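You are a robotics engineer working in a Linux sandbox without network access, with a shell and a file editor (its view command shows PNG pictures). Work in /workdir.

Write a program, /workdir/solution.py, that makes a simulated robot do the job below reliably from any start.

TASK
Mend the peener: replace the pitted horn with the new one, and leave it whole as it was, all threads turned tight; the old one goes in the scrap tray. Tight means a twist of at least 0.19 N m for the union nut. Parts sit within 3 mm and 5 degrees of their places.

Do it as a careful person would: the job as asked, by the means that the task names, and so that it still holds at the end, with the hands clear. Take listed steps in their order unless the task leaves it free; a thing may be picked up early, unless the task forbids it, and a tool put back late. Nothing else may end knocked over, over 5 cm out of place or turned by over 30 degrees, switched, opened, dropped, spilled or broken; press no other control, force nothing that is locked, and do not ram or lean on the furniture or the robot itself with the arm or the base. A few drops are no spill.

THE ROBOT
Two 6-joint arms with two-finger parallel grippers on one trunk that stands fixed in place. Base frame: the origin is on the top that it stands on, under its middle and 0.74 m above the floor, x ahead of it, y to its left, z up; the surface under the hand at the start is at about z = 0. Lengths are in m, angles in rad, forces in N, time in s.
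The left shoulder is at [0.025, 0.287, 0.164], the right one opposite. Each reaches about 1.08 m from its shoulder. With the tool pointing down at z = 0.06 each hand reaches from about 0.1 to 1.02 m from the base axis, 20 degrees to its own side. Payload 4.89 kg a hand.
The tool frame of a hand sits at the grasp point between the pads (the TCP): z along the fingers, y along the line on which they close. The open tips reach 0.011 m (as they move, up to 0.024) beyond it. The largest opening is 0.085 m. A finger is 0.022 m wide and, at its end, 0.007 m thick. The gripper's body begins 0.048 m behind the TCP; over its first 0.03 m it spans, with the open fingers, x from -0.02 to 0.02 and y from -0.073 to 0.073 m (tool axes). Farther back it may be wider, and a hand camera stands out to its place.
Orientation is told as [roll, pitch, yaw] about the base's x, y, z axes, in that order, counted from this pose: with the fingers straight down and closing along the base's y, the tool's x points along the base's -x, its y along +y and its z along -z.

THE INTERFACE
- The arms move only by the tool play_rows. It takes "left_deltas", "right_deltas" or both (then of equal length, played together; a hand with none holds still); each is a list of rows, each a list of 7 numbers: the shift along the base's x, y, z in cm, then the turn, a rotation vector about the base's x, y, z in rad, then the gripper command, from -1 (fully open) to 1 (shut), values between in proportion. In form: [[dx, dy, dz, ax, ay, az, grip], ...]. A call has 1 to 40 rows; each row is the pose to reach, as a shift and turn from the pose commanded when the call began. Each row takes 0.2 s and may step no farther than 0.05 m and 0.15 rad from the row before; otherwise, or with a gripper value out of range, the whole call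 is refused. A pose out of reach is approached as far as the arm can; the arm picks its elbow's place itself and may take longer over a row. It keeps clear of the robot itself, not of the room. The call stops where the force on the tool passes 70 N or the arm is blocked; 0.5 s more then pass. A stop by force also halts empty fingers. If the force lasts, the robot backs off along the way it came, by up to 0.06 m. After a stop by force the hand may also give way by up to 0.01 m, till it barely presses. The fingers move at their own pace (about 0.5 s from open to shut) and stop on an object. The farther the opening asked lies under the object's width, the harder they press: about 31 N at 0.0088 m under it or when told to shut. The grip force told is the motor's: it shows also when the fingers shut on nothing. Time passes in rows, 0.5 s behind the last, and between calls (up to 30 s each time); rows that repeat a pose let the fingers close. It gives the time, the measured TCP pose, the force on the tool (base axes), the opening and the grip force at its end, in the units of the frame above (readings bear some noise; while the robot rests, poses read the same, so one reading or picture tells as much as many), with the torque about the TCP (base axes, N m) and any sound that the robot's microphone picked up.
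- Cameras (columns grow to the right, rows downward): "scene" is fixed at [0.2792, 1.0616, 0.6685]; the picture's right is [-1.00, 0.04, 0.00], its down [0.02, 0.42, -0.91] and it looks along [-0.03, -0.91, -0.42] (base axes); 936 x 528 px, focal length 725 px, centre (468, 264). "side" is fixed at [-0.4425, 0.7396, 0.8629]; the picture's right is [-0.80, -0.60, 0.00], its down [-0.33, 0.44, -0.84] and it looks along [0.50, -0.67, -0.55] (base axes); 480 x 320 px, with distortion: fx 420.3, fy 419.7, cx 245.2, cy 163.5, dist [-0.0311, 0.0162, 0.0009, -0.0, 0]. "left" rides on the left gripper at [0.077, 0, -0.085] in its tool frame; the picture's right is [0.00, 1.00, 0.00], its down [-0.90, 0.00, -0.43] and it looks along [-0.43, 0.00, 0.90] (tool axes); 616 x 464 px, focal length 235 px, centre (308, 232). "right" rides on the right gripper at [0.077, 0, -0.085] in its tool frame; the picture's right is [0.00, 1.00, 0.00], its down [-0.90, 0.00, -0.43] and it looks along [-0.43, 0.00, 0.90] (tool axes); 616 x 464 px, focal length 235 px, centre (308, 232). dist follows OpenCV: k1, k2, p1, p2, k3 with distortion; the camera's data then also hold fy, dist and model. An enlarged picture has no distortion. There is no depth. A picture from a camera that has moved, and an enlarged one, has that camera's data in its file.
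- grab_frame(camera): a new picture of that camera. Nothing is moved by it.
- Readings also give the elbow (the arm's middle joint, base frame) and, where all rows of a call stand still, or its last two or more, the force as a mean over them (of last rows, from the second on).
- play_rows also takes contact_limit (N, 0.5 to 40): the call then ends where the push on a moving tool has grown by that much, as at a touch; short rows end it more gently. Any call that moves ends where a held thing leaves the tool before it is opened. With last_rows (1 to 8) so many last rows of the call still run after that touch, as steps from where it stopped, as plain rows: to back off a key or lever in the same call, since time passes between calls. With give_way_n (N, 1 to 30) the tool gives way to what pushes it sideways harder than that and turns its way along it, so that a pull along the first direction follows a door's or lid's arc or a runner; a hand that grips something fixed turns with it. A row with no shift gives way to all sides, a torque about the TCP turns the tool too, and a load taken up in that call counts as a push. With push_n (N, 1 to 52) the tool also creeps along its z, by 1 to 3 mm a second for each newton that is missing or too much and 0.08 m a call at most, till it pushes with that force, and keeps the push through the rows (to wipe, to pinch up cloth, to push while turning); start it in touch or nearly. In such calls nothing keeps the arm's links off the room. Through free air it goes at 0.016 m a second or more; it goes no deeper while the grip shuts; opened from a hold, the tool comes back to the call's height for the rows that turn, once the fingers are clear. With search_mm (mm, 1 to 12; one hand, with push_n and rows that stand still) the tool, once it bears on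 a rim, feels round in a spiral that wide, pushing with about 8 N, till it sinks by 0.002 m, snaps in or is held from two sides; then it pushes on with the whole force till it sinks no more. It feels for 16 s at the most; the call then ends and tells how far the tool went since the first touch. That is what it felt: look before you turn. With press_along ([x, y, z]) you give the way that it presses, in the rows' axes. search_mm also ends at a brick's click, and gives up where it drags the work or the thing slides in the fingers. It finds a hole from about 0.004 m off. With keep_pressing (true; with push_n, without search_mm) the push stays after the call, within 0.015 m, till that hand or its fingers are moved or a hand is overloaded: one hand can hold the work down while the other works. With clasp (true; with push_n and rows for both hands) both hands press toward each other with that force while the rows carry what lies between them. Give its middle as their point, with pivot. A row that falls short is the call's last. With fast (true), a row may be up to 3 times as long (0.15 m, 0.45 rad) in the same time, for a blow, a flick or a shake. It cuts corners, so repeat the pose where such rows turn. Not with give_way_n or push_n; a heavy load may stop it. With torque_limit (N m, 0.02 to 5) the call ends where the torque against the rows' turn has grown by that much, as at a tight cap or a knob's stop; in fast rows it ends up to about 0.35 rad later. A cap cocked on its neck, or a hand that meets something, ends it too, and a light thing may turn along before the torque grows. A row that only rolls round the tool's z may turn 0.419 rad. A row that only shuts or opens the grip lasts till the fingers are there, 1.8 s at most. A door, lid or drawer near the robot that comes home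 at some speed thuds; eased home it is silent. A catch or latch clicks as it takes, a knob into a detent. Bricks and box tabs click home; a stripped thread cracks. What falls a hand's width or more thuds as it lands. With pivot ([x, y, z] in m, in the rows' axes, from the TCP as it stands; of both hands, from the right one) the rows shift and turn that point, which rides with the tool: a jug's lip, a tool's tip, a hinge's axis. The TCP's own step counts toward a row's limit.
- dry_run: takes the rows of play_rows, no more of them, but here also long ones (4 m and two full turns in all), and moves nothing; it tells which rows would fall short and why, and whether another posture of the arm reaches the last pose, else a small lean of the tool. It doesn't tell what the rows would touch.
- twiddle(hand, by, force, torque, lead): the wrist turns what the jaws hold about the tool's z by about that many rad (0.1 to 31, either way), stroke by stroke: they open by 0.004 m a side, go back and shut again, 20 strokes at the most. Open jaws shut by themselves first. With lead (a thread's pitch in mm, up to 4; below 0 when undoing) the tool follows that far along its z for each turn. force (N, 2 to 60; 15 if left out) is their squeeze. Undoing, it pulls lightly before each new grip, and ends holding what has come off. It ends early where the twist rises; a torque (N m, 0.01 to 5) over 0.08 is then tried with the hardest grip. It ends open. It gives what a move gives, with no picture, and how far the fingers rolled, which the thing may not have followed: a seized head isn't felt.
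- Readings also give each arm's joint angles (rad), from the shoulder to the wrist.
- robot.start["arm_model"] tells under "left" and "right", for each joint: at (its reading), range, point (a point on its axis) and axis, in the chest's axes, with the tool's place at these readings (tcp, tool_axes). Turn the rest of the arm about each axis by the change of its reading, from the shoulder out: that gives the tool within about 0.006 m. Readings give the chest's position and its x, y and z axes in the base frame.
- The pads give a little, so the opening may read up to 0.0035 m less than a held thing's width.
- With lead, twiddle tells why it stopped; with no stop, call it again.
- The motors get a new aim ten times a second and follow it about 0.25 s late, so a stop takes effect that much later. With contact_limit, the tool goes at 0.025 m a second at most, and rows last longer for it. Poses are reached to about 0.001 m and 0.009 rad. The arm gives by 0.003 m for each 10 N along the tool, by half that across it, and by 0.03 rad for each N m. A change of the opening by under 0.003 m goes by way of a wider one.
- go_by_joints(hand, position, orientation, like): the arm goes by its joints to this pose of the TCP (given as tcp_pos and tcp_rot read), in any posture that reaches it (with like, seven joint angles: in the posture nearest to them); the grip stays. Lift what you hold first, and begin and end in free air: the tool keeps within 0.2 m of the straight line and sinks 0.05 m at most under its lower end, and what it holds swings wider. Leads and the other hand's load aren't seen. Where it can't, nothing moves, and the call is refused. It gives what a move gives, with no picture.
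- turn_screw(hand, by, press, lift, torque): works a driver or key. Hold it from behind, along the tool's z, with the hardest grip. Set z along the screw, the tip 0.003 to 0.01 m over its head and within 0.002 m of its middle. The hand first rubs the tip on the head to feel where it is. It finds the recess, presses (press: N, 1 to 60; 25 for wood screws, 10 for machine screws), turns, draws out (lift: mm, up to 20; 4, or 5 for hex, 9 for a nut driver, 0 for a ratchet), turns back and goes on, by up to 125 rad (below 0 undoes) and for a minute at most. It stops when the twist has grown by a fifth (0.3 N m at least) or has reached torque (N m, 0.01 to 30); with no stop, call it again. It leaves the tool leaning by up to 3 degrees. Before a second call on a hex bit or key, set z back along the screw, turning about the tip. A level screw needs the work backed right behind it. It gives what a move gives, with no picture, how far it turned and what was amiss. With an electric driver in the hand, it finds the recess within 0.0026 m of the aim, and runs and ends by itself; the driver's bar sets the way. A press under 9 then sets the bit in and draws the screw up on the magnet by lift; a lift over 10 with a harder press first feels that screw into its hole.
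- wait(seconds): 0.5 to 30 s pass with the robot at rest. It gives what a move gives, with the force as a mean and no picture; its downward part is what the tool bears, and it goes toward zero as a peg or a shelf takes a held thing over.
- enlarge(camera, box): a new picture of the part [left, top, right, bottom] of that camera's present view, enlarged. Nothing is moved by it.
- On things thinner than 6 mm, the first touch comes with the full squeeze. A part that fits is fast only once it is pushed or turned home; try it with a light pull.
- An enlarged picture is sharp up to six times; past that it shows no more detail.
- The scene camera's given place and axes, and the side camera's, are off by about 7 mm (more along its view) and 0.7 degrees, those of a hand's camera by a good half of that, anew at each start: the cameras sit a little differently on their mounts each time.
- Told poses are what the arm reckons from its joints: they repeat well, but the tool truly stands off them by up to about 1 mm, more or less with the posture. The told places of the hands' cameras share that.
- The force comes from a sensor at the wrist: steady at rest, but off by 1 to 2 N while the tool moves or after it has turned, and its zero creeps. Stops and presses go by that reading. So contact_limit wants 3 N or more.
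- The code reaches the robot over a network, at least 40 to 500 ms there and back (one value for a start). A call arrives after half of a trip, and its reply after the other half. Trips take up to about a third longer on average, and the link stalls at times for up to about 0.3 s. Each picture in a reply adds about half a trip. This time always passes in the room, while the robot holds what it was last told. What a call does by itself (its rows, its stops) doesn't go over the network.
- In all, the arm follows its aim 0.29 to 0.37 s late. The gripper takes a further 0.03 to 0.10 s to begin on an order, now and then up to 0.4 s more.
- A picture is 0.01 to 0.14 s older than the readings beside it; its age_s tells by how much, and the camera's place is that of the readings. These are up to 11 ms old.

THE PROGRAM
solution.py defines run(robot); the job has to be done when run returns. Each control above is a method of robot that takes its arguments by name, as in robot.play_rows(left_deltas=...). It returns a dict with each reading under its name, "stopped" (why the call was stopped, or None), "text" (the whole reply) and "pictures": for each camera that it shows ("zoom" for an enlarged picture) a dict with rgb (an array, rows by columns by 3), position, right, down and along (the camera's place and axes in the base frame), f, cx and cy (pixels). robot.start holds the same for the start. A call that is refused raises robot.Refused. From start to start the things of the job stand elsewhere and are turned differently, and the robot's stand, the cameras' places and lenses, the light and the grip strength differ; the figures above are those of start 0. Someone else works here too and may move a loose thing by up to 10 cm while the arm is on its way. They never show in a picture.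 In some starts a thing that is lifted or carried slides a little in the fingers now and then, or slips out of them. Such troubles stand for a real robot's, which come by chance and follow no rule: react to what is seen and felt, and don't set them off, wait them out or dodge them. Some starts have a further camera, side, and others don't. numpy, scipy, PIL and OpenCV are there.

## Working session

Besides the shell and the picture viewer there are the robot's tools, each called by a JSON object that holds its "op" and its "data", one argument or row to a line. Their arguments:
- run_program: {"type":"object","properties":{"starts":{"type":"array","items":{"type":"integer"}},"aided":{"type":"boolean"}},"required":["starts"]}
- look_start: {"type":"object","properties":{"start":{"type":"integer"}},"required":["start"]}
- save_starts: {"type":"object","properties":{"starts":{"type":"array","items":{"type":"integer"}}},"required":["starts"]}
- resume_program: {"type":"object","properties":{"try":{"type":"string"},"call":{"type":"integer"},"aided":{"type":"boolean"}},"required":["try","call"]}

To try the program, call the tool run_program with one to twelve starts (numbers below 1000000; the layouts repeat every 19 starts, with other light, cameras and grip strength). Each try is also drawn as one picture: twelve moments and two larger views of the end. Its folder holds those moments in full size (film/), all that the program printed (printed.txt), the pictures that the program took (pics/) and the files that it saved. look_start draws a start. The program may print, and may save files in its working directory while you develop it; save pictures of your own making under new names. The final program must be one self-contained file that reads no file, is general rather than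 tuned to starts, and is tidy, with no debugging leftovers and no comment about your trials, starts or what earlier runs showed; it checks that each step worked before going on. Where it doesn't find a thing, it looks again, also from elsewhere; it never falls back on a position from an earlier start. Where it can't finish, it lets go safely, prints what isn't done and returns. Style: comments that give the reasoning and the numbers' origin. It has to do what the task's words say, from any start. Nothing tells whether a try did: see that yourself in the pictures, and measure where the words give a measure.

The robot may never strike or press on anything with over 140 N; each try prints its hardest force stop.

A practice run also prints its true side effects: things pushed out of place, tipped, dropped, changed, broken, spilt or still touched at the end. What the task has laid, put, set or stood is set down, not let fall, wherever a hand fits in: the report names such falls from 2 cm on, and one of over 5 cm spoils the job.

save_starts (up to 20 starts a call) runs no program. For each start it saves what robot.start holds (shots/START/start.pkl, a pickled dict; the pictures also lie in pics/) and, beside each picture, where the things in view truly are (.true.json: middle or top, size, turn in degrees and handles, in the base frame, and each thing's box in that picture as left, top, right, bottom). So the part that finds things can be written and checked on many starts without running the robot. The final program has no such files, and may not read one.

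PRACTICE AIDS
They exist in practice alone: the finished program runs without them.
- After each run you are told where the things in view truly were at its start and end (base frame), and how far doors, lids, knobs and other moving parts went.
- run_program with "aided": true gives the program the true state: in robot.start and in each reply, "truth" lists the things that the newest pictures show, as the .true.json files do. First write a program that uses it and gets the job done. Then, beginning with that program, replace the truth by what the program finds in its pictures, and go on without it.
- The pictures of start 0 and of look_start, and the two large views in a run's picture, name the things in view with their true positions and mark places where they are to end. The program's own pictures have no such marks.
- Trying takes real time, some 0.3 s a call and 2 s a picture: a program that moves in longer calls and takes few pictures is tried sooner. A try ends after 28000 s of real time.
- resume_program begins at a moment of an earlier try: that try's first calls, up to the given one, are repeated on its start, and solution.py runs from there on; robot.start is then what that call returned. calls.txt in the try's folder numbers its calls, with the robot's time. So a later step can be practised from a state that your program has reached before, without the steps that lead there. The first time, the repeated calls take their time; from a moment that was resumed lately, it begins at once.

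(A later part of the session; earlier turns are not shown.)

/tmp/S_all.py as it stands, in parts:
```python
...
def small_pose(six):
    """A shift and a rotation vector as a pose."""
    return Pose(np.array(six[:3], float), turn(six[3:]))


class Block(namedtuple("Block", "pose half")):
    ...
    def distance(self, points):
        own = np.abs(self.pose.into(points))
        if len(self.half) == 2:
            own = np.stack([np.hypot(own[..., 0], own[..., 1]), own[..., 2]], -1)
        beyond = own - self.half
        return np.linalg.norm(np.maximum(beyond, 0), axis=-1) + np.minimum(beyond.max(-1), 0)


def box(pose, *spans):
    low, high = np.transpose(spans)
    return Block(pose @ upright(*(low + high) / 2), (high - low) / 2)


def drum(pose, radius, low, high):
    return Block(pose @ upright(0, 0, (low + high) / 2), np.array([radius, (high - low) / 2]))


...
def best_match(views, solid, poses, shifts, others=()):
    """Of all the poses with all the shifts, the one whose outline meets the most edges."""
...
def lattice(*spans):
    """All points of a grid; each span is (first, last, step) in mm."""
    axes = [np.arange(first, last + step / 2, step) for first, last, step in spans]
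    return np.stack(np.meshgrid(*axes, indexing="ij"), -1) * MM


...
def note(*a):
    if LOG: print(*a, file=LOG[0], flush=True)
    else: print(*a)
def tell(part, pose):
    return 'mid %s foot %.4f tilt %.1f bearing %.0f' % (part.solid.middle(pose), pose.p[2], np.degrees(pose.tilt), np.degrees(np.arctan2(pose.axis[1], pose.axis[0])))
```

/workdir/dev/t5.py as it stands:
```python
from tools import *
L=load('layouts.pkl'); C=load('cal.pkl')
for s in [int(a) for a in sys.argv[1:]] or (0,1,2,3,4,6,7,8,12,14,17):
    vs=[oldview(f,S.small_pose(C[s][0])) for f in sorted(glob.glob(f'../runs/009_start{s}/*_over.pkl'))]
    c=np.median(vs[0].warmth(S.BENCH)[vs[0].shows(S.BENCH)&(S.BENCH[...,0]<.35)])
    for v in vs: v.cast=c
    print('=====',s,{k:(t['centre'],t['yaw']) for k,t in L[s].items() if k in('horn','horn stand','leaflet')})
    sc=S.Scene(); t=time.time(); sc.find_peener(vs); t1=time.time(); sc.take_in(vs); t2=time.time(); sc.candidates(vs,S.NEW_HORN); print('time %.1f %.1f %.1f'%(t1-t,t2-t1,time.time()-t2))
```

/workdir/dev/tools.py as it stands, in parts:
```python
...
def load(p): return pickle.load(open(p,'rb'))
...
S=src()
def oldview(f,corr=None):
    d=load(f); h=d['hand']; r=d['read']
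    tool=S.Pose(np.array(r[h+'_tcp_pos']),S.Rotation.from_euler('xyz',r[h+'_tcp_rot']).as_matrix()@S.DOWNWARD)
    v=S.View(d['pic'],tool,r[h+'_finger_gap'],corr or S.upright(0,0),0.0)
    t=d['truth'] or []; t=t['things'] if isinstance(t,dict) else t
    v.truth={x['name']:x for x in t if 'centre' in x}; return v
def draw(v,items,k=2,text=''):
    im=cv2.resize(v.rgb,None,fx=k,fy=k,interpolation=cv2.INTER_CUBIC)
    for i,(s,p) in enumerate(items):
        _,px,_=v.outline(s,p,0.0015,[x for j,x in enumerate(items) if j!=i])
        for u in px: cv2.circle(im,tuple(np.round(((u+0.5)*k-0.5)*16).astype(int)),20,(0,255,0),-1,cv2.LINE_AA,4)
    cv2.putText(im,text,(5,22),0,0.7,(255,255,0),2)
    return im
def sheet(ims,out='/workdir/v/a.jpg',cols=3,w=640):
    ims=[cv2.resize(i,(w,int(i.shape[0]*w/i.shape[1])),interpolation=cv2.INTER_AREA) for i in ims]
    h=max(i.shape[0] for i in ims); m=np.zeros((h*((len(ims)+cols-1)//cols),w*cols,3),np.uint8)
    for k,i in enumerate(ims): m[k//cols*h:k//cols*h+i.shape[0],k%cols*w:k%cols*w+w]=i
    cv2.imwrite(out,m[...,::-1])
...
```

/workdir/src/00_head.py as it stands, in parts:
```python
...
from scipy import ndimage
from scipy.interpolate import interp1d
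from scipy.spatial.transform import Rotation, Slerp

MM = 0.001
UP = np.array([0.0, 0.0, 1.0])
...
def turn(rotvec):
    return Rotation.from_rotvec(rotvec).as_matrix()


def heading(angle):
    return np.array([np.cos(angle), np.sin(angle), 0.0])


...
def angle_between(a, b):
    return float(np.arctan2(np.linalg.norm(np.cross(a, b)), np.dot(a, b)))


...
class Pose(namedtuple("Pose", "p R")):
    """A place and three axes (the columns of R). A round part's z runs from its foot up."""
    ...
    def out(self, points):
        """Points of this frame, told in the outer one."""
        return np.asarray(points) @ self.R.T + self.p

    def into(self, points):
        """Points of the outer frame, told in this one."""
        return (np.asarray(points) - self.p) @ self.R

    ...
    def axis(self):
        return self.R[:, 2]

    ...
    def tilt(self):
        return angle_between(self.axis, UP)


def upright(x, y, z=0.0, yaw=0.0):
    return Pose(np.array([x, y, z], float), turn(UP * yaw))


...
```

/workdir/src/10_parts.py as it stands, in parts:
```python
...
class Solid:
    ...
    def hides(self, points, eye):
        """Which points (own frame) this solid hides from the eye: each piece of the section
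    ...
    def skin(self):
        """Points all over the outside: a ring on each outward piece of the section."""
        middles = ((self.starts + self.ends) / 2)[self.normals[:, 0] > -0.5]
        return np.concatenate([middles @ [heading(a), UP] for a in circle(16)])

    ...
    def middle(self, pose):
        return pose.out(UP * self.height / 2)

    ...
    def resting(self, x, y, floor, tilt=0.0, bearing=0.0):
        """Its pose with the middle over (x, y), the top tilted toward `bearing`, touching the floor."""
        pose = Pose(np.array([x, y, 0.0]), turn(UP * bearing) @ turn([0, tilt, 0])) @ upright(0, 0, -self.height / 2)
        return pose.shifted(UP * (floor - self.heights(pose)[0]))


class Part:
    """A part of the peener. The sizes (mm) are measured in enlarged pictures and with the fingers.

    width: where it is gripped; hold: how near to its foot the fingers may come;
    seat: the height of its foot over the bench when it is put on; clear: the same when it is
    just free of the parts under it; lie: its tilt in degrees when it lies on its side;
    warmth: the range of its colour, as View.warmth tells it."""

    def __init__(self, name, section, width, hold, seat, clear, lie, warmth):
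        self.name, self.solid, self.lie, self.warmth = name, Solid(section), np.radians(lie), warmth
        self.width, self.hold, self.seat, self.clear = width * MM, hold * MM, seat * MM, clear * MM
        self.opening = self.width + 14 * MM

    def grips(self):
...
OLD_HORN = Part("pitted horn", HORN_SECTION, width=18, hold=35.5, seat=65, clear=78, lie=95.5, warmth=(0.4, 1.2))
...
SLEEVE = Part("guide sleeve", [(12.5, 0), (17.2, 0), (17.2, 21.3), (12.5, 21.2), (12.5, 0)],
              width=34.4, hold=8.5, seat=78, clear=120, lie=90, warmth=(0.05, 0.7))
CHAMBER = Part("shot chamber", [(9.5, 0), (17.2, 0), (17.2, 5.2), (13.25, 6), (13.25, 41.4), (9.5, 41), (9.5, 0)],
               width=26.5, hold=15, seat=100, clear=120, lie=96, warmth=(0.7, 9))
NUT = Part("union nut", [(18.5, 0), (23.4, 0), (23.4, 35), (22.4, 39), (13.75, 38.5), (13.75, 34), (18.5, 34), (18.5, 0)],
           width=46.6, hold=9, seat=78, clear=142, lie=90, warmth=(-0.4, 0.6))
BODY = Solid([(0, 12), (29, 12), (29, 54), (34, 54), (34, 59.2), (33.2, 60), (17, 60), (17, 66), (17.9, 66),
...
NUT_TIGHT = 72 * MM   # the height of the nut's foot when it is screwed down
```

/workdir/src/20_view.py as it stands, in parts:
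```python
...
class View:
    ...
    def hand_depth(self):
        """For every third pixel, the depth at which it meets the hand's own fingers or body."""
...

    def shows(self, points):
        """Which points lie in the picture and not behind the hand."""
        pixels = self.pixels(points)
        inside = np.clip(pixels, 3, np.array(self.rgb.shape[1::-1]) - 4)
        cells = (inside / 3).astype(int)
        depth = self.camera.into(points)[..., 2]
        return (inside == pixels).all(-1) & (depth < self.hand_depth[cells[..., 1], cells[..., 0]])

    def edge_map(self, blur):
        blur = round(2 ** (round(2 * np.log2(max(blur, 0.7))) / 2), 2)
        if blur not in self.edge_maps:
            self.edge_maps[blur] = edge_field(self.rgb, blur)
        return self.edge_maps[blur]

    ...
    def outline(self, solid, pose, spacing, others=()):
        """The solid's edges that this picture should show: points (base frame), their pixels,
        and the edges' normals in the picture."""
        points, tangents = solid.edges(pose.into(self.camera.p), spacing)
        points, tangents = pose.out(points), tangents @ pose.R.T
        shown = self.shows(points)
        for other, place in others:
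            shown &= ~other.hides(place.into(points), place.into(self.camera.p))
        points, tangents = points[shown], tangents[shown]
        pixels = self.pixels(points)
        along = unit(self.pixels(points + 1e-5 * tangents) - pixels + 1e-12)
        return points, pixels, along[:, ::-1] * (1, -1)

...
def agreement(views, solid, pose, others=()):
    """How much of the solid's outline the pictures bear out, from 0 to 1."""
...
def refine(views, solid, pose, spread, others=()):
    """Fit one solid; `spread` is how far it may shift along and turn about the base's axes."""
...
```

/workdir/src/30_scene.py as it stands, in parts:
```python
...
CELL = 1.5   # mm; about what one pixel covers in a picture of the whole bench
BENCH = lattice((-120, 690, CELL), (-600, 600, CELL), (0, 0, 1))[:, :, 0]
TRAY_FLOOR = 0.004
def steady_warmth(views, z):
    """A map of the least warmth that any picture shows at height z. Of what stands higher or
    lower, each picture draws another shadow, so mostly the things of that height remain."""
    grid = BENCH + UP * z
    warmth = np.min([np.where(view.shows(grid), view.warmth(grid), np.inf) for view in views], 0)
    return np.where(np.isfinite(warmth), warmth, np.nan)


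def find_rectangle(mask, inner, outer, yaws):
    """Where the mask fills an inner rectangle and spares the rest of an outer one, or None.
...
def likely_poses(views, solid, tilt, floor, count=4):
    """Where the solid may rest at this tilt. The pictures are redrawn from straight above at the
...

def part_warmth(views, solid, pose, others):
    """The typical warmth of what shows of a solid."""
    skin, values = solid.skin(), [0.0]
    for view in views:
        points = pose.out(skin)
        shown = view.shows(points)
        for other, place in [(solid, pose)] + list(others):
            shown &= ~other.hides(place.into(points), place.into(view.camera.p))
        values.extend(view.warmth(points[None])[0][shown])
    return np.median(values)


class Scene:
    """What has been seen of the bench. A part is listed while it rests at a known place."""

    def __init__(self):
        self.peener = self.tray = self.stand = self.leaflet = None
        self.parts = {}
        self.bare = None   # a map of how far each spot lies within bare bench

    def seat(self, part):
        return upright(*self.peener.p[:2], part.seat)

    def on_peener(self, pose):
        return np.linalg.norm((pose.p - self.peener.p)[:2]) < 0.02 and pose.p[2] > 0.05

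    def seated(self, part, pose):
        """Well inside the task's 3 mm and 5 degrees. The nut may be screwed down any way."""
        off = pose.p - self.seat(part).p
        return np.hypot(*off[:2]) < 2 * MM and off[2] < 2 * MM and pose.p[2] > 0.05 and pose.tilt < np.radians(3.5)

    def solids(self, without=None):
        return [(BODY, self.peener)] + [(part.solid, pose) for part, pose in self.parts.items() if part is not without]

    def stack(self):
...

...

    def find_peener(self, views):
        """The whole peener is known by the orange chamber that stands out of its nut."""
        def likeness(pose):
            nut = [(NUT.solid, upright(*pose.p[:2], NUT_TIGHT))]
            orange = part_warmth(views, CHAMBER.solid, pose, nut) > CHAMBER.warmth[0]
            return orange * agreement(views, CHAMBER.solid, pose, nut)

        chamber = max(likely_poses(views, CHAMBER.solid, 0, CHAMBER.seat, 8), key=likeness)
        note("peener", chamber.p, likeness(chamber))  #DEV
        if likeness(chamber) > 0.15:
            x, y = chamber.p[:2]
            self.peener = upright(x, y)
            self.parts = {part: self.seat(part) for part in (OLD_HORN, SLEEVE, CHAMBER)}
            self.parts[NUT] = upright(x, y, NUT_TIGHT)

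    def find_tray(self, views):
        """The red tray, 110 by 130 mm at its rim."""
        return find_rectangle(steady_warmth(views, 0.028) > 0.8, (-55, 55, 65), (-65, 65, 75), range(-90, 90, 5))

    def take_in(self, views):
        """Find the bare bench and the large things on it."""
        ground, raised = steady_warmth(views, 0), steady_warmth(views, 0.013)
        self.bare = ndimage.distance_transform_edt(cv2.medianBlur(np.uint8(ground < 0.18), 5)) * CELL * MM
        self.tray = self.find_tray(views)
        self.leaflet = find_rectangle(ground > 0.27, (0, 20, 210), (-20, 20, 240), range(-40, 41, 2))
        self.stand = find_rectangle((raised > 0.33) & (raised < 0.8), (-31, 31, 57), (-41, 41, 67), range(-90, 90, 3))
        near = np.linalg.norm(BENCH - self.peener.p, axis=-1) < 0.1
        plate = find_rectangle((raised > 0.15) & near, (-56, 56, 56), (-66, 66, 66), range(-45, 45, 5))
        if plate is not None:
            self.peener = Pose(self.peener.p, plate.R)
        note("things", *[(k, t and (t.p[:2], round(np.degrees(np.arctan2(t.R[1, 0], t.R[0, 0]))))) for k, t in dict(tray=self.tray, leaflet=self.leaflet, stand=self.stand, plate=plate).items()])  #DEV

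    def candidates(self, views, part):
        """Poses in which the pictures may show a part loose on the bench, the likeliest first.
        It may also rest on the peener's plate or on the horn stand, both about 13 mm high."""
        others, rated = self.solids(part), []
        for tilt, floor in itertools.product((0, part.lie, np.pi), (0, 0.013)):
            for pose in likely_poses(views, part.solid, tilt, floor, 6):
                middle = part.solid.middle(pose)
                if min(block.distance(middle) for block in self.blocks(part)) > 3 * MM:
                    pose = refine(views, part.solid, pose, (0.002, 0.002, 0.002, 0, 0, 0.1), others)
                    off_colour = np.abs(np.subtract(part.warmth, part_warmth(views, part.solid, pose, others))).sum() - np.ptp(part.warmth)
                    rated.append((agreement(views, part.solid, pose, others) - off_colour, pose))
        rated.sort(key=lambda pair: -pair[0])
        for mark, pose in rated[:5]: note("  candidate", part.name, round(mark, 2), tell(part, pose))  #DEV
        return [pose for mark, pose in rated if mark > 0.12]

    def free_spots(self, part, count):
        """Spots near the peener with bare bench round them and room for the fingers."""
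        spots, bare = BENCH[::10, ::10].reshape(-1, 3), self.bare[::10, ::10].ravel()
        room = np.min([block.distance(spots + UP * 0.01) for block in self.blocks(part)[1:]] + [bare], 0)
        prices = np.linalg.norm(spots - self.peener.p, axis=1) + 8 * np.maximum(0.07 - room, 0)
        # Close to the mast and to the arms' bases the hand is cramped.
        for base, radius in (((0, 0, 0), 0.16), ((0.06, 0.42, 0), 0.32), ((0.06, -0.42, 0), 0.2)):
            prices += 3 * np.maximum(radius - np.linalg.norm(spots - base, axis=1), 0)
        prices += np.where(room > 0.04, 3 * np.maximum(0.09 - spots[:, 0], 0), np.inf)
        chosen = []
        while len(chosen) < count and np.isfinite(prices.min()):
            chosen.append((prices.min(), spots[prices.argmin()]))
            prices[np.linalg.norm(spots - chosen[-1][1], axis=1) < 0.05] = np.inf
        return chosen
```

```bash
cd /workdir && python3 - <<'E'
s=open('src/10_parts.py').read()
s=s.replace('''    seat: the height of its foot over the bench when it is put on; clear: the same when it is
    just free of the parts under it; lie:''','''    seat: the height of its foot over the bench when it is put on; entry: the same when, on its way
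    down, it comes to its closest fit; lie:''')
s=s.replace("seat, clear, lie, warmth):","seat, entry, lie, warmth):").replace("self.seat, self.clear = width * MM, hold * MM, seat * MM, clear * MM","self.seat, self.entry = width * MM, hold * MM, seat * MM, entry * MM")
s=s.replace("clear=142","entry=108").replace("clear=","entry=")
s=s.replace('''        pose = Pose(np.array([x, y, 0.0]), turn(UP * bearing) @ turn([0, tilt, 0])) @ upright(0, 0, -self.height / 2)''','''        pose = Pose(np.array([x, y, 0.0]), leaning(tilt, bearing)) @ upright(0, 0, -self.height / 2)''')
open('src/10_parts.py','w').write(s)

s=open('src/00_head.py').read()
s=s.replace('''def heading(angle):''','''def leaning(tilt, bearing):
    """Axes whose z is tilted toward the bearing and whose y is level."""
    return turn(UP * bearing) @ turn([0, tilt, 0])


def heading(angle):''')
s=s.replace('''        return angle_between(self.axis, UP)
''','''        return angle_between(self.axis, UP)

    @property
    def bearing(self):
        return np.arctan2(self.axis[1], self.axis[0])
''')
s=s.replace("from scipy.interpolate import interp1d\n","from scipy.interpolate import interp1d\nfrom scipy.optimize import least_squares\n")
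open('src/00_head.py','w').write(s)

s=open('src/20_view.py').read()
old=s[s.index('    def shows('):s.index('    def edge_map')]
s=s.replace(old,'''    def shows(self, points, others=()):
        """Which points lie in the picture, and behind neither the hand nor one of the other solids."""
        pixels = self.pixels(points)
        inside = np.clip(pixels, 3, np.array(self.rgb.shape[1::-1]) - 4)
        cells = (inside / 3).astype(int)
        depth = self.camera.into(points)[..., 2]
        shown = (inside == pixels).all(-1) & (depth < self.hand_depth[cells[..., 1], cells[..., 0]])
        for solid, pose in others:
            shown &= ~solid.hides(pose.into(points), pose.into(self.camera.p))
        return shown

''')
s=s.replace('''        shown = self.shows(points)
        for other, place in others:
            shown &= ~other.hides(place.into(points), place.into(self.camera.p))
''','''        shown = self.shows(points, others)
''')
open('src/20_view.py','w').write(s)

s=open('src/30_scene.py').read()
old=s[s.index('def part_warmth'):s.index('class Scene')]
s=s.replace(old,'''def likeness(views, part, pose, others):
    """How well the pictures show the part in that pose: by its outline, less any wrong colour."""
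    points = pose.out(part.solid.skin())
    hiding = [(part.solid, pose)] + list(others)
    warmth = np.concatenate([view.warmth(points[None])[0][view.shows(points, hiding)] for view in views])
    if not len(warmth):
        return 0.0
    off_colour = max(part.warmth[0] - np.median(warmth), np.median(warmth) - part.warmth[1], 0)
    if len(views) < 3: note("     likeness", part.name, "%.2f warmth %.2f" % (agreement(views, part.solid, pose, others), np.median(warmth)))  #DEV
    return agreement(views, part.solid, pose, others) - off_colour


''')
old=s[s.index('    def find_peener'):s.index('    def find_tray')]
s=s.replace(old,'''    def thicket(self):
        """The space that the hand enters only straight from above, after a look: as high as a
        loose thing can stand anywhere on the bench, and a wide berth round the peener."""
        blocks = [box(upright(0, 0), (-2, 2), (-2, 2), (-1, 0.075))]
        if self.peener is not None:
            top = max(solid.heights(pose)[1] for solid, pose in self.stack())
            blocks.append(drum(self.peener, 0.05, -1, top + 0.012))
        return blocks

    def rested(self, part, pose):
        """The pose of rest that a measured pose is close to, or None: on its seat, or standing
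        or lying on something level."""
        if self.on_peener(pose):
            return upright(*self.peener.p[:2], min(pose.p[2], part.seat)) if self.seated(part, pose) else None
        x, y, _ = part.solid.middle(pose)
        tilt = min((0, part.lie, np.pi), key=lambda natural: abs(natural - pose.tilt))
        probes = np.array([[x, y, part.solid.heights(pose)[0] + rise * MM] for rise in np.arange(4, -4, -0.2)])
        solid = np.min([block.distance(probes) for block in self.blocks(part)], 0) < 0
        if abs(tilt - pose.tilt) < np.radians(6) and solid.any() and not solid[0]:
            return part.solid.resting(x, y, probes[solid.argmax() - 1, 2], tilt, pose.bearing if tilt else 0)
        return None

    def in_tray(self, part, pose):
        inside = np.abs(self.tray.into(pose.out(part.solid.skin()))[:, :2]) < (0.05, 0.06)
        return inside.all() and part.solid.heights(pose)[0] < TRAY_FLOOR + 4 * MM

    def find_peener(self, views):
        """The whole peener is known by the orange chamber that stands out of its nut."""
        def mark(pose):
            return likeness(views, CHAMBER, pose, [(NUT.solid, upright(*pose.p[:2], NUT_TIGHT))])

        chamber = max(likely_poses(views, CHAMBER.solid, 0, CHAMBER.seat, 8), key=mark)
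        note("peener", chamber.p, mark(chamber))  #DEV
        if mark(chamber) > 0.15:
            x, y = chamber.p[:2]
            self.peener = upright(x, y)
            self.parts = {part: self.seat(part) for part in (OLD_HORN, SLEEVE, CHAMBER)}
            self.parts[NUT] = upright(x, y, NUT_TIGHT)

''')
old=s[s.index('    def find_tray'):s.index('    def take_in')]
s=s.replace(old,'')
s=s.replace('''        self.bare = ndimage.distance_transform_edt(cv2.medianBlur(np.uint8(ground < 0.18), 5)) * CELL * MM
        self.tray = self.find_tray(views)
        self.leaflet = find_rectangle(ground > 0.27, (0, 20, 210), (-20, 20, 240), range(-40, 41, 2))
''','''        blue = cv2.medianBlur(np.uint8((ground < 0.18) & (raised < 0.18)), 5)
        self.bare = ndimage.distance_transform_edt(blue) * CELL * MM
        self.tray = find_rectangle(steady_warmth(views, 0.028) > 0.8, (-55, 55, 65), (-65, 65, 75), range(-90, 90, 5))
        self.leaflet = find_rectangle(ground > 0.27, (0, 20, 210), (-20, 20, 240), range(-40, 41, 2))
''')
s=s.replace('"""Find the bare bench and the large things on it."""','"""Find the bare bench, the red tray, the leaflet\'s foot, the cream horn stand and the peener\'s plate."""')
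old=s[s.index('    def candidates'):s.index('    def free_spots')]
s=s.replace(old,'''    def candidates(self, views, part):
        """Poses in which the pictures may show a part, the likeliest first: on the peener, or loose
        on the bench, or on the peener's plate or the horn stand, which are both about 13 mm high."""
        others = self.solids(part)
        heights = np.arange(min(part.seat, NUT_TIGHT) if part is NUT else part.seat, part.entry + 3 * MM, 2 * MM)
        poses = [max((upright(*self.peener.p[:2], z) for z in heights), key=lambda pose: likeness(views, part, pose, others))]
        if any(other.seat >= part.seat and other is not NUT and self.on_peener(pose) for other, pose in self.parts.items()):
            poses = poses if part is NUT else []   # its seat is taken or covered
        for tilt, floor in itertools.product((0, part.lie, np.pi), (0, 0.013)):
            for pose in likely_poses(views, part.solid, tilt, floor, 6):
                if min(block.distance(part.solid.middle(pose)) for block in self.blocks(part)) > 3 * MM:
                    poses.append(refine(views, part.solid, pose, (0.002, 0.002, 0.002, 0, 0, 0.1), others))
        afloat = [not self.on_peener(pose) and self.rested(part, pose) is None for pose in poses]
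        marks = np.array([likeness(views, part, pose, others) for pose in poses]) - 0.08 * np.array(afloat)
        for i in np.argsort(-marks)[:4]: note("  candidate", part.name, round(marks[i], 2), tell(part, poses[i]))  #DEV
        return [poses[i] for i in np.argsort(-marks) if marks[i] > 0.12]

''')
open('src/30_scene.py','w').write(s)
E
cd dev && python3 t5.py 1 2 7 8 17 0 12 14 | grep -v things
```

```text
===== 1 {'horn': ([0.096, -0.204, 0.011], 177.0), 'leaflet': ([0.429, -0.06, 0.133], -83.0), 'horn stand': ([0.185, 0.15, 0.015], -90.0)}
peener [ 0.1245 -0.0495  0.1   ] 0.5492077932686592
  candidate new horn 0.2 mid [ 0.0947 -0.2042  0.0089] foot 0.0115 tilt 95.5 bearing -87
  candidate new horn 0.15 mid [ 0.1733 -0.0208  0.0389] foot 0.0664 tilt 180.0 bearing 0
  candidate new horn 0.14 mid [ 0.5183 -0.3341  0.0278] foot 0.0553 tilt 180.0 bearing 0
  candidate new horn 0.13 mid [ 0.0856 -0.0939  0.0234] foot 0.0260 tilt 95.5 bearing -7
time 0.6 3.2 7.0
===== 2 {'horn': ([0.264, 0.177, 0.011], 61.0), 'leaflet': ([0.505, -0.042, 0.133], -87.0), 'horn stand': ([0.183, 0.267, 0.015], -125.0)}
peener [0.225 0.051 0.1  ] 0.5342359303888421
  candidate new horn 0.22 mid [0.2629 0.1761 0.0099] foot 0.0125 tilt 95.5 bearing -38
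  candidate new horn 0.15 mid [0.1733 0.202  0.0399] foot 0.0674 tilt 180.0 bearing 0
  candidate new horn 0.15 mid [0.2626 0.0907 0.0408] foot 0.0683 tilt 180.0 bearing -0
  candidate new horn 0.13 mid [-0.1187  0.0324  0.0115] foot 0.0142 tilt 95.5 bearing -179
time 0.5 2.9 7.2
===== 7 {'horn': ([0.197, 0.283, 0.012], 53.0), 'leaflet': ([0.615, 0.059, 0.133], -87.0), 'horn stand': ([0.317, 0.295, 0.015], -79.0)}
peener [0.324 0.048 0.1  ] 0.4948407151108164
  candidate new horn 0.26 mid [0.1968 0.2826 0.0092] foot 0.0118 tilt 95.5 bearing -94
  candidate new horn 0.18 mid [ 0.663  -0.5145  0.0279] foot 0.0004 tilt 0.0 bearing 0
  candidate new horn 0.18 mid [0.3502 0.0972 0.0212] foot 0.0238 tilt 95.5 bearing 180
  candidate new horn 0.15 mid [0.3252 0.2443 0.0187] foot 0.0214 tilt 95.5 bearing 8
time 0.6 3.2 7.5
===== 8 {'horn': ([0.277, 0.19, 0.011], 98.0), 'leaflet': ([0.485, 0.004, 0.133], -88.0), 'horn stand': ([0.191, 0.177, 0.015], -81.0)}
peener [ 0.2235 -0.0495  0.1   ] 0.5582370553808896
  candidate new horn 0.22 mid [0.2733 0.1908 0.0129] foot 0.0155 tilt 95.5 bearing -21
  candidate new horn 0.12 mid [0.3833 0.1487 0.0419] foot 0.0144 tilt 0.0 bearing 0
  candidate new horn 0.1 mid [ 0.5536 -0.5825  0.0405] foot 0.0130 tilt 0.0 bearing 0
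  candidate new horn 0.09 mid [0.0285 0.3303 0.0268] foot 0.0543 tilt 180.0 bearing -0
time 0.6 3.2 7.5
===== 17 {'horn': ([0.325, -0.117, 0.011], 7.0), 'leaflet': ([0.609, -0.009, 0.133], -95.0), 'horn stand': ([0.385, 0.2, 0.015], -90.0)}
peener [0.3255 0.     0.1   ] 0.4807509678846727
  candidate new horn 0.23 mid [ 0.3259 -0.118   0.0084] foot 0.0110 tilt 95.5 bearing -84
  candidate new horn 0.19 mid [ 0.3476 -0.0472  0.0241] foot 0.0267 tilt 95.5 bearing -178
  candidate new horn 0.16 mid [ 0.3542 -0.0593  0.0253] foot -0.0022 tilt 0.0 bearing 0
  candidate new horn 0.15 mid [0.3744 0.1523 0.0225] foot 0.0252 tilt 95.5 bearing -1
time 0.6 3.2 7.7
===== 0 {'horn': ([0.083, -0.033, 0.028], -90.0), 'leaflet': ([0.452, 0.005, 0.133], -89.0), 'horn stand': ([0.235, 0.2, 0.015], -90.0)}
peener [0.174 0.    0.1  ] 0.48301783190510544
  candidate new horn 0.49 mid [ 0.0818 -0.0334  0.0264] foot -0.0011 tilt 0.0 bearing 0
  candidate new horn 0.16 mid [ 0.1423 -0.0465  0.0247] foot 0.0274 tilt 95.5 bearing -9
  candidate new horn 0.15 mid [0.2141 0.0212 0.0423] foot 0.0698 tilt 180.0 bearing -0
  candidate new horn 0.15 mid [ 0.0838 -0.0298  0.0262] foot 0.0537 tilt 180.0 bearing -0
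time 0.6 3.3 6.8
===== 12 {'horn': ([0.267, -0.091, 0.04], 99.0), 'leaflet': ([0.551, 0.039, 0.133], -99.0), 'horn stand': ([0.335, 0.15, 0.015], -90.0)}
peener [ 0.276  -0.0495  0.1   ] 0.4252517394741477
  candidate new horn 0.39 mid [ 0.2683 -0.0916  0.0391] foot 0.0116 tilt 0.0 bearing 0
  candidate new horn 0.15 mid [0.3214 0.1137 0.0402] foot 0.0677 tilt 180.0 bearing -0
  candidate new horn 0.14 mid [0.3318 0.1055 0.0243] foot 0.0270 tilt 95.5 bearing -1
  candidate new horn 0.14 mid [ 0.0337 -0.3328  0.0279] foot 0.0554 tilt 180.0 bearing 0
time 0.5 3.2 6.5
===== 14 {'horn': ([0.323, 0.269, 0.042], -137.0), 'leaflet': ([0.604, -0.009, 0.133], -86.0), 'horn stand': ([0.306, 0.231, 0.015], -74.0)}
peener [0.3255 0.0495 0.1   ] 0.49878897945116746
  candidate new horn 0.4 mid [0.3242 0.2677 0.0421] foot 0.0146 tilt 0.0 bearing 0
  candidate new horn 0.2 mid [0.3255 0.2709 0.0424] foot 0.0699 tilt 180.0 bearing 0
  candidate new horn 0.19 mid [0.3283 0.2748 0.0313] foot 0.0038 tilt 0.0 bearing 0
  candidate new horn 0.15 mid [0.2977 0.1768 0.0247] foot 0.0273 tilt 95.5 bearing 15
time 0.5 2.8 6.5
```

```bash
cd /workdir && python3 - <<'E'
s=open('src/30_scene.py').read()
s=s.replace('''class Scene:''','''def measure(views, part, guess, others):
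    """A part's pose from close pictures and a guess, which may have it end for end."""
    middle, standing = part.solid.middle(guess), abs(guess.axis[2]) > 0.9
    variants = [(0, 0), (np.pi, 0)] if standing else itertools.product(
        [part.lie], guess.bearing + np.r_[-0.15, 0, 0.15, np.pi - 0.15, np.pi, np.pi + 0.15])
    shifts = lattice((-6, 6, 1), (-6, 6, 1), (-15, 15, 1.5)).reshape(-1, 3)
    poses = [Pose(middle, leaning(*variant)) @ upright(0, 0, -part.solid.height / 2) for variant in variants]
    pose = best_match(views, part.solid, poses, shifts, others)
    return refine(views, part.solid, pose, [2 * MM] * 3 + [0.05] * 3, others)


class Scene:''')
open('src/30_scene.py','w').write(s)
E
cd dev && cat > t7.py <<'E'
from tools import *
L=load('layouts.pkl'); C=load('cal.pkl')
ims=[]
for s in [int(a) for a in sys.argv[1:]] or (0,1,2,3,4,6,7,8,12,14,17):
    vs=[oldview(f,S.small_pose(C[s][0])) for f in sorted(glob.glob(f'../runs/009_start{s}/*_over.pkl'))]
    zs=[oldview(f,S.small_pose(C[s][0])) for f in sorted(glob.glob(f'../runs/009_start{s}/*_hornz.pkl'))]
    if len(zs)<2: continue
    c=np.median(vs[0].warmth(S.BENCH)[vs[0].shows(S.BENCH)&(S.BENCH[...,0]<.35)])
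    for v in vs+zs: v.cast=c
    h=L[s]['horn']; print('=====',s,h['centre'],h['foot_top_z'])
    part=S.NEW_HORN
    b={1:-87,2:-38,7:-94,8:-21,17:-84}.get(s)
    g=part.solid.resting(h['centre'][0]+.002,h['centre'][1]-.002,0,0 if b is None else part.lie,np.radians(b or 0))
    others=[(S.BODY,S.Pose(C[s][1],np.eye(3)))]
    t=time.time(); p=S.measure(zs[:2],part,g,others); print(S.tell(part,p),time.time()-t)
    S.likeness(zs[:2],part,p,others)
    for z in zs: S.likeness([z],part,p,others)
    if b: ims+= [draw(z,[(part.solid,p)],1) for z in zs[:3]]
    # false
    cz=[oldview(f,S.small_pose(C[s][0])) for f in sorted(glob.glob(f'../runs/009_start{s}/*_calz.pkl'))][:2]
    for v in cz: v.cast=c
    for g in (part.solid.resting(C[s][1][0]+.02,C[s][1][1],.01,0,0),part.solid.resting(C[s][1][0]-.04,C[s][1][1],.012,part.lie,1.57)):
        p=S.measure(cz,part,g,[]); print('  false %.2f'%S.agreement(cz,part.solid,p,[]),end='')
    print()
sheet(ims,cols=3,w=420)
E
python3 t7.py
```

```text
===== 0 [0.083, -0.033, 0.028] [0.0, 0.055]
mid [ 0.0827 -0.0329  0.0257] foot -0.0018 tilt 0.4 bearing -102 0.16538763046264648
     likeness new horn 0.59 warmth 0.24
     likeness new horn 0.63 warmth 0.21
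     likeness new horn 0.55 warmth 0.30
     likeness new horn 0.42 warmth 0.31
  false 0.12  false 0.13
===== 1 [0.096, -0.204, 0.011] [-0.005, 0.028]
mid [ 0.0965 -0.2038  0.0098] foot 0.0124 tilt 95.3 bearing -92 0.43131089210510254
     likeness new horn 0.59 warmth 0.13
     likeness new horn 0.59 warmth 0.13
     likeness new horn 0.59 warmth 0.14
     likeness new horn 0.50 warmth 0.12
  false 0.14  false 0.18
===== 2 [0.264, 0.177, 0.011] [-0.008, 0.031]
mid [0.2639 0.177  0.0098] foot 0.0126 tilt 95.7 bearing -38 0.4316549301147461
     likeness new horn 0.50 warmth 0.21
     likeness new horn 0.48 warmth 0.29
     likeness new horn 0.53 warmth 0.14
     likeness new horn 0.59 warmth 0.31
  false 0.12  false 0.14
===== 3 [0.338, -0.025, 0.028] [0.0, 0.055]
mid [ 0.3372 -0.0252  0.0275] foot -0.0000 tilt 0.1 bearing -60 0.15749502182006836
     likeness new horn 0.65 warmth 0.38
     likeness new horn 0.64 warmth 0.38
     likeness new horn 0.66 warmth 0.38
     likeness new horn 0.62 warmth 0.37
  false 0.15  false 0.14
===== 4 [0.293, 0.273, 0.028] [0.0, 0.055]
mid [0.2928 0.2746 0.0271] foot -0.0004 tilt 0.2 bearing -126 0.1626880168914795
     likeness new horn 0.63 warmth 0.30
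     likeness new horn 0.62 warmth 0.40
     likeness new horn 0.65 warmth 0.27
     likeness new horn 0.61 warmth 0.39
  false 0.19  false 0.16
===== 6 [0.353, 0.129, 0.028] [0.0, 0.055]
mid [0.3529 0.1297 0.0263] foot -0.0012 tilt 0.2 bearing -85 0.16431832313537598
     likeness new horn 0.63 warmth 0.38
     likeness new horn 0.65 warmth 0.32
     likeness new horn 0.62 warmth 0.41
     likeness new horn 0.39 warmth 0.29
  false 0.15  false 0.17
===== 7 [0.197, 0.283, 0.012] [-0.004, 0.027]
mid [0.2011 0.2838 0.0063] foot 0.0098 tilt 97.4 bearing -94 0.4338548183441162
     likeness new horn 0.31 warmth 0.11
     likeness new horn 0.30 warmth 0.11
     likeness new horn 0.32 warmth 0.11
     likeness new horn 0.31 warmth -0.00
  false 0.17  false 0.13
===== 8 [0.277, 0.19, 0.011] [-0.005, 0.028]
mid [0.2752 0.1915 0.0098] foot 0.0125 tilt 95.7 bearing -19 0.44596385955810547
     likeness new horn 0.59 warmth 0.23
     likeness new horn 0.57 warmth 0.29
     likeness new horn 0.61 warmth 0.17
     likeness new horn 0.52 warmth 0.18
  false 0.14  false 0.16
===== 12 [0.267, -0.091, 0.04] [0.012, 0.067]
mid [ 0.2674 -0.0911  0.0381] foot 0.0106 tilt 1.2 bearing -71 0.15641021728515625
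     likeness new horn 0.54 warmth 0.39
     likeness new horn 0.49 warmth 0.39
     likeness new horn 0.58 warmth 0.39
  false 0.14  false 0.16
===== 14 [0.323, 0.269, 0.042] [0.014, 0.069]
mid [0.3237 0.268  0.0416] foot 0.0141 tilt 0.1 bearing -80 0.1652510166168213
     likeness new horn 0.62 warmth 0.41
     likeness new horn 0.62 warmth 0.41
     likeness new horn 0.63 warmth 0.47
     likeness new horn 0.57 warmth 0.44
  false 0.17  false 0.12
===== 17 [0.325, -0.117, 0.011] [-0.005, 0.028]
mid [ 0.3251 -0.1175  0.0096] foot 0.0123 tilt 95.8 bearing -84 0.4387857913970947
     likeness new horn 0.54 warmth 0.26
     likeness new horn 0.55 warmth 0.16
     likeness new horn 0.54 warmth 0.32
     likeness new horn 0.46 warmth 0.34
  false 0.13  false 0.12
```

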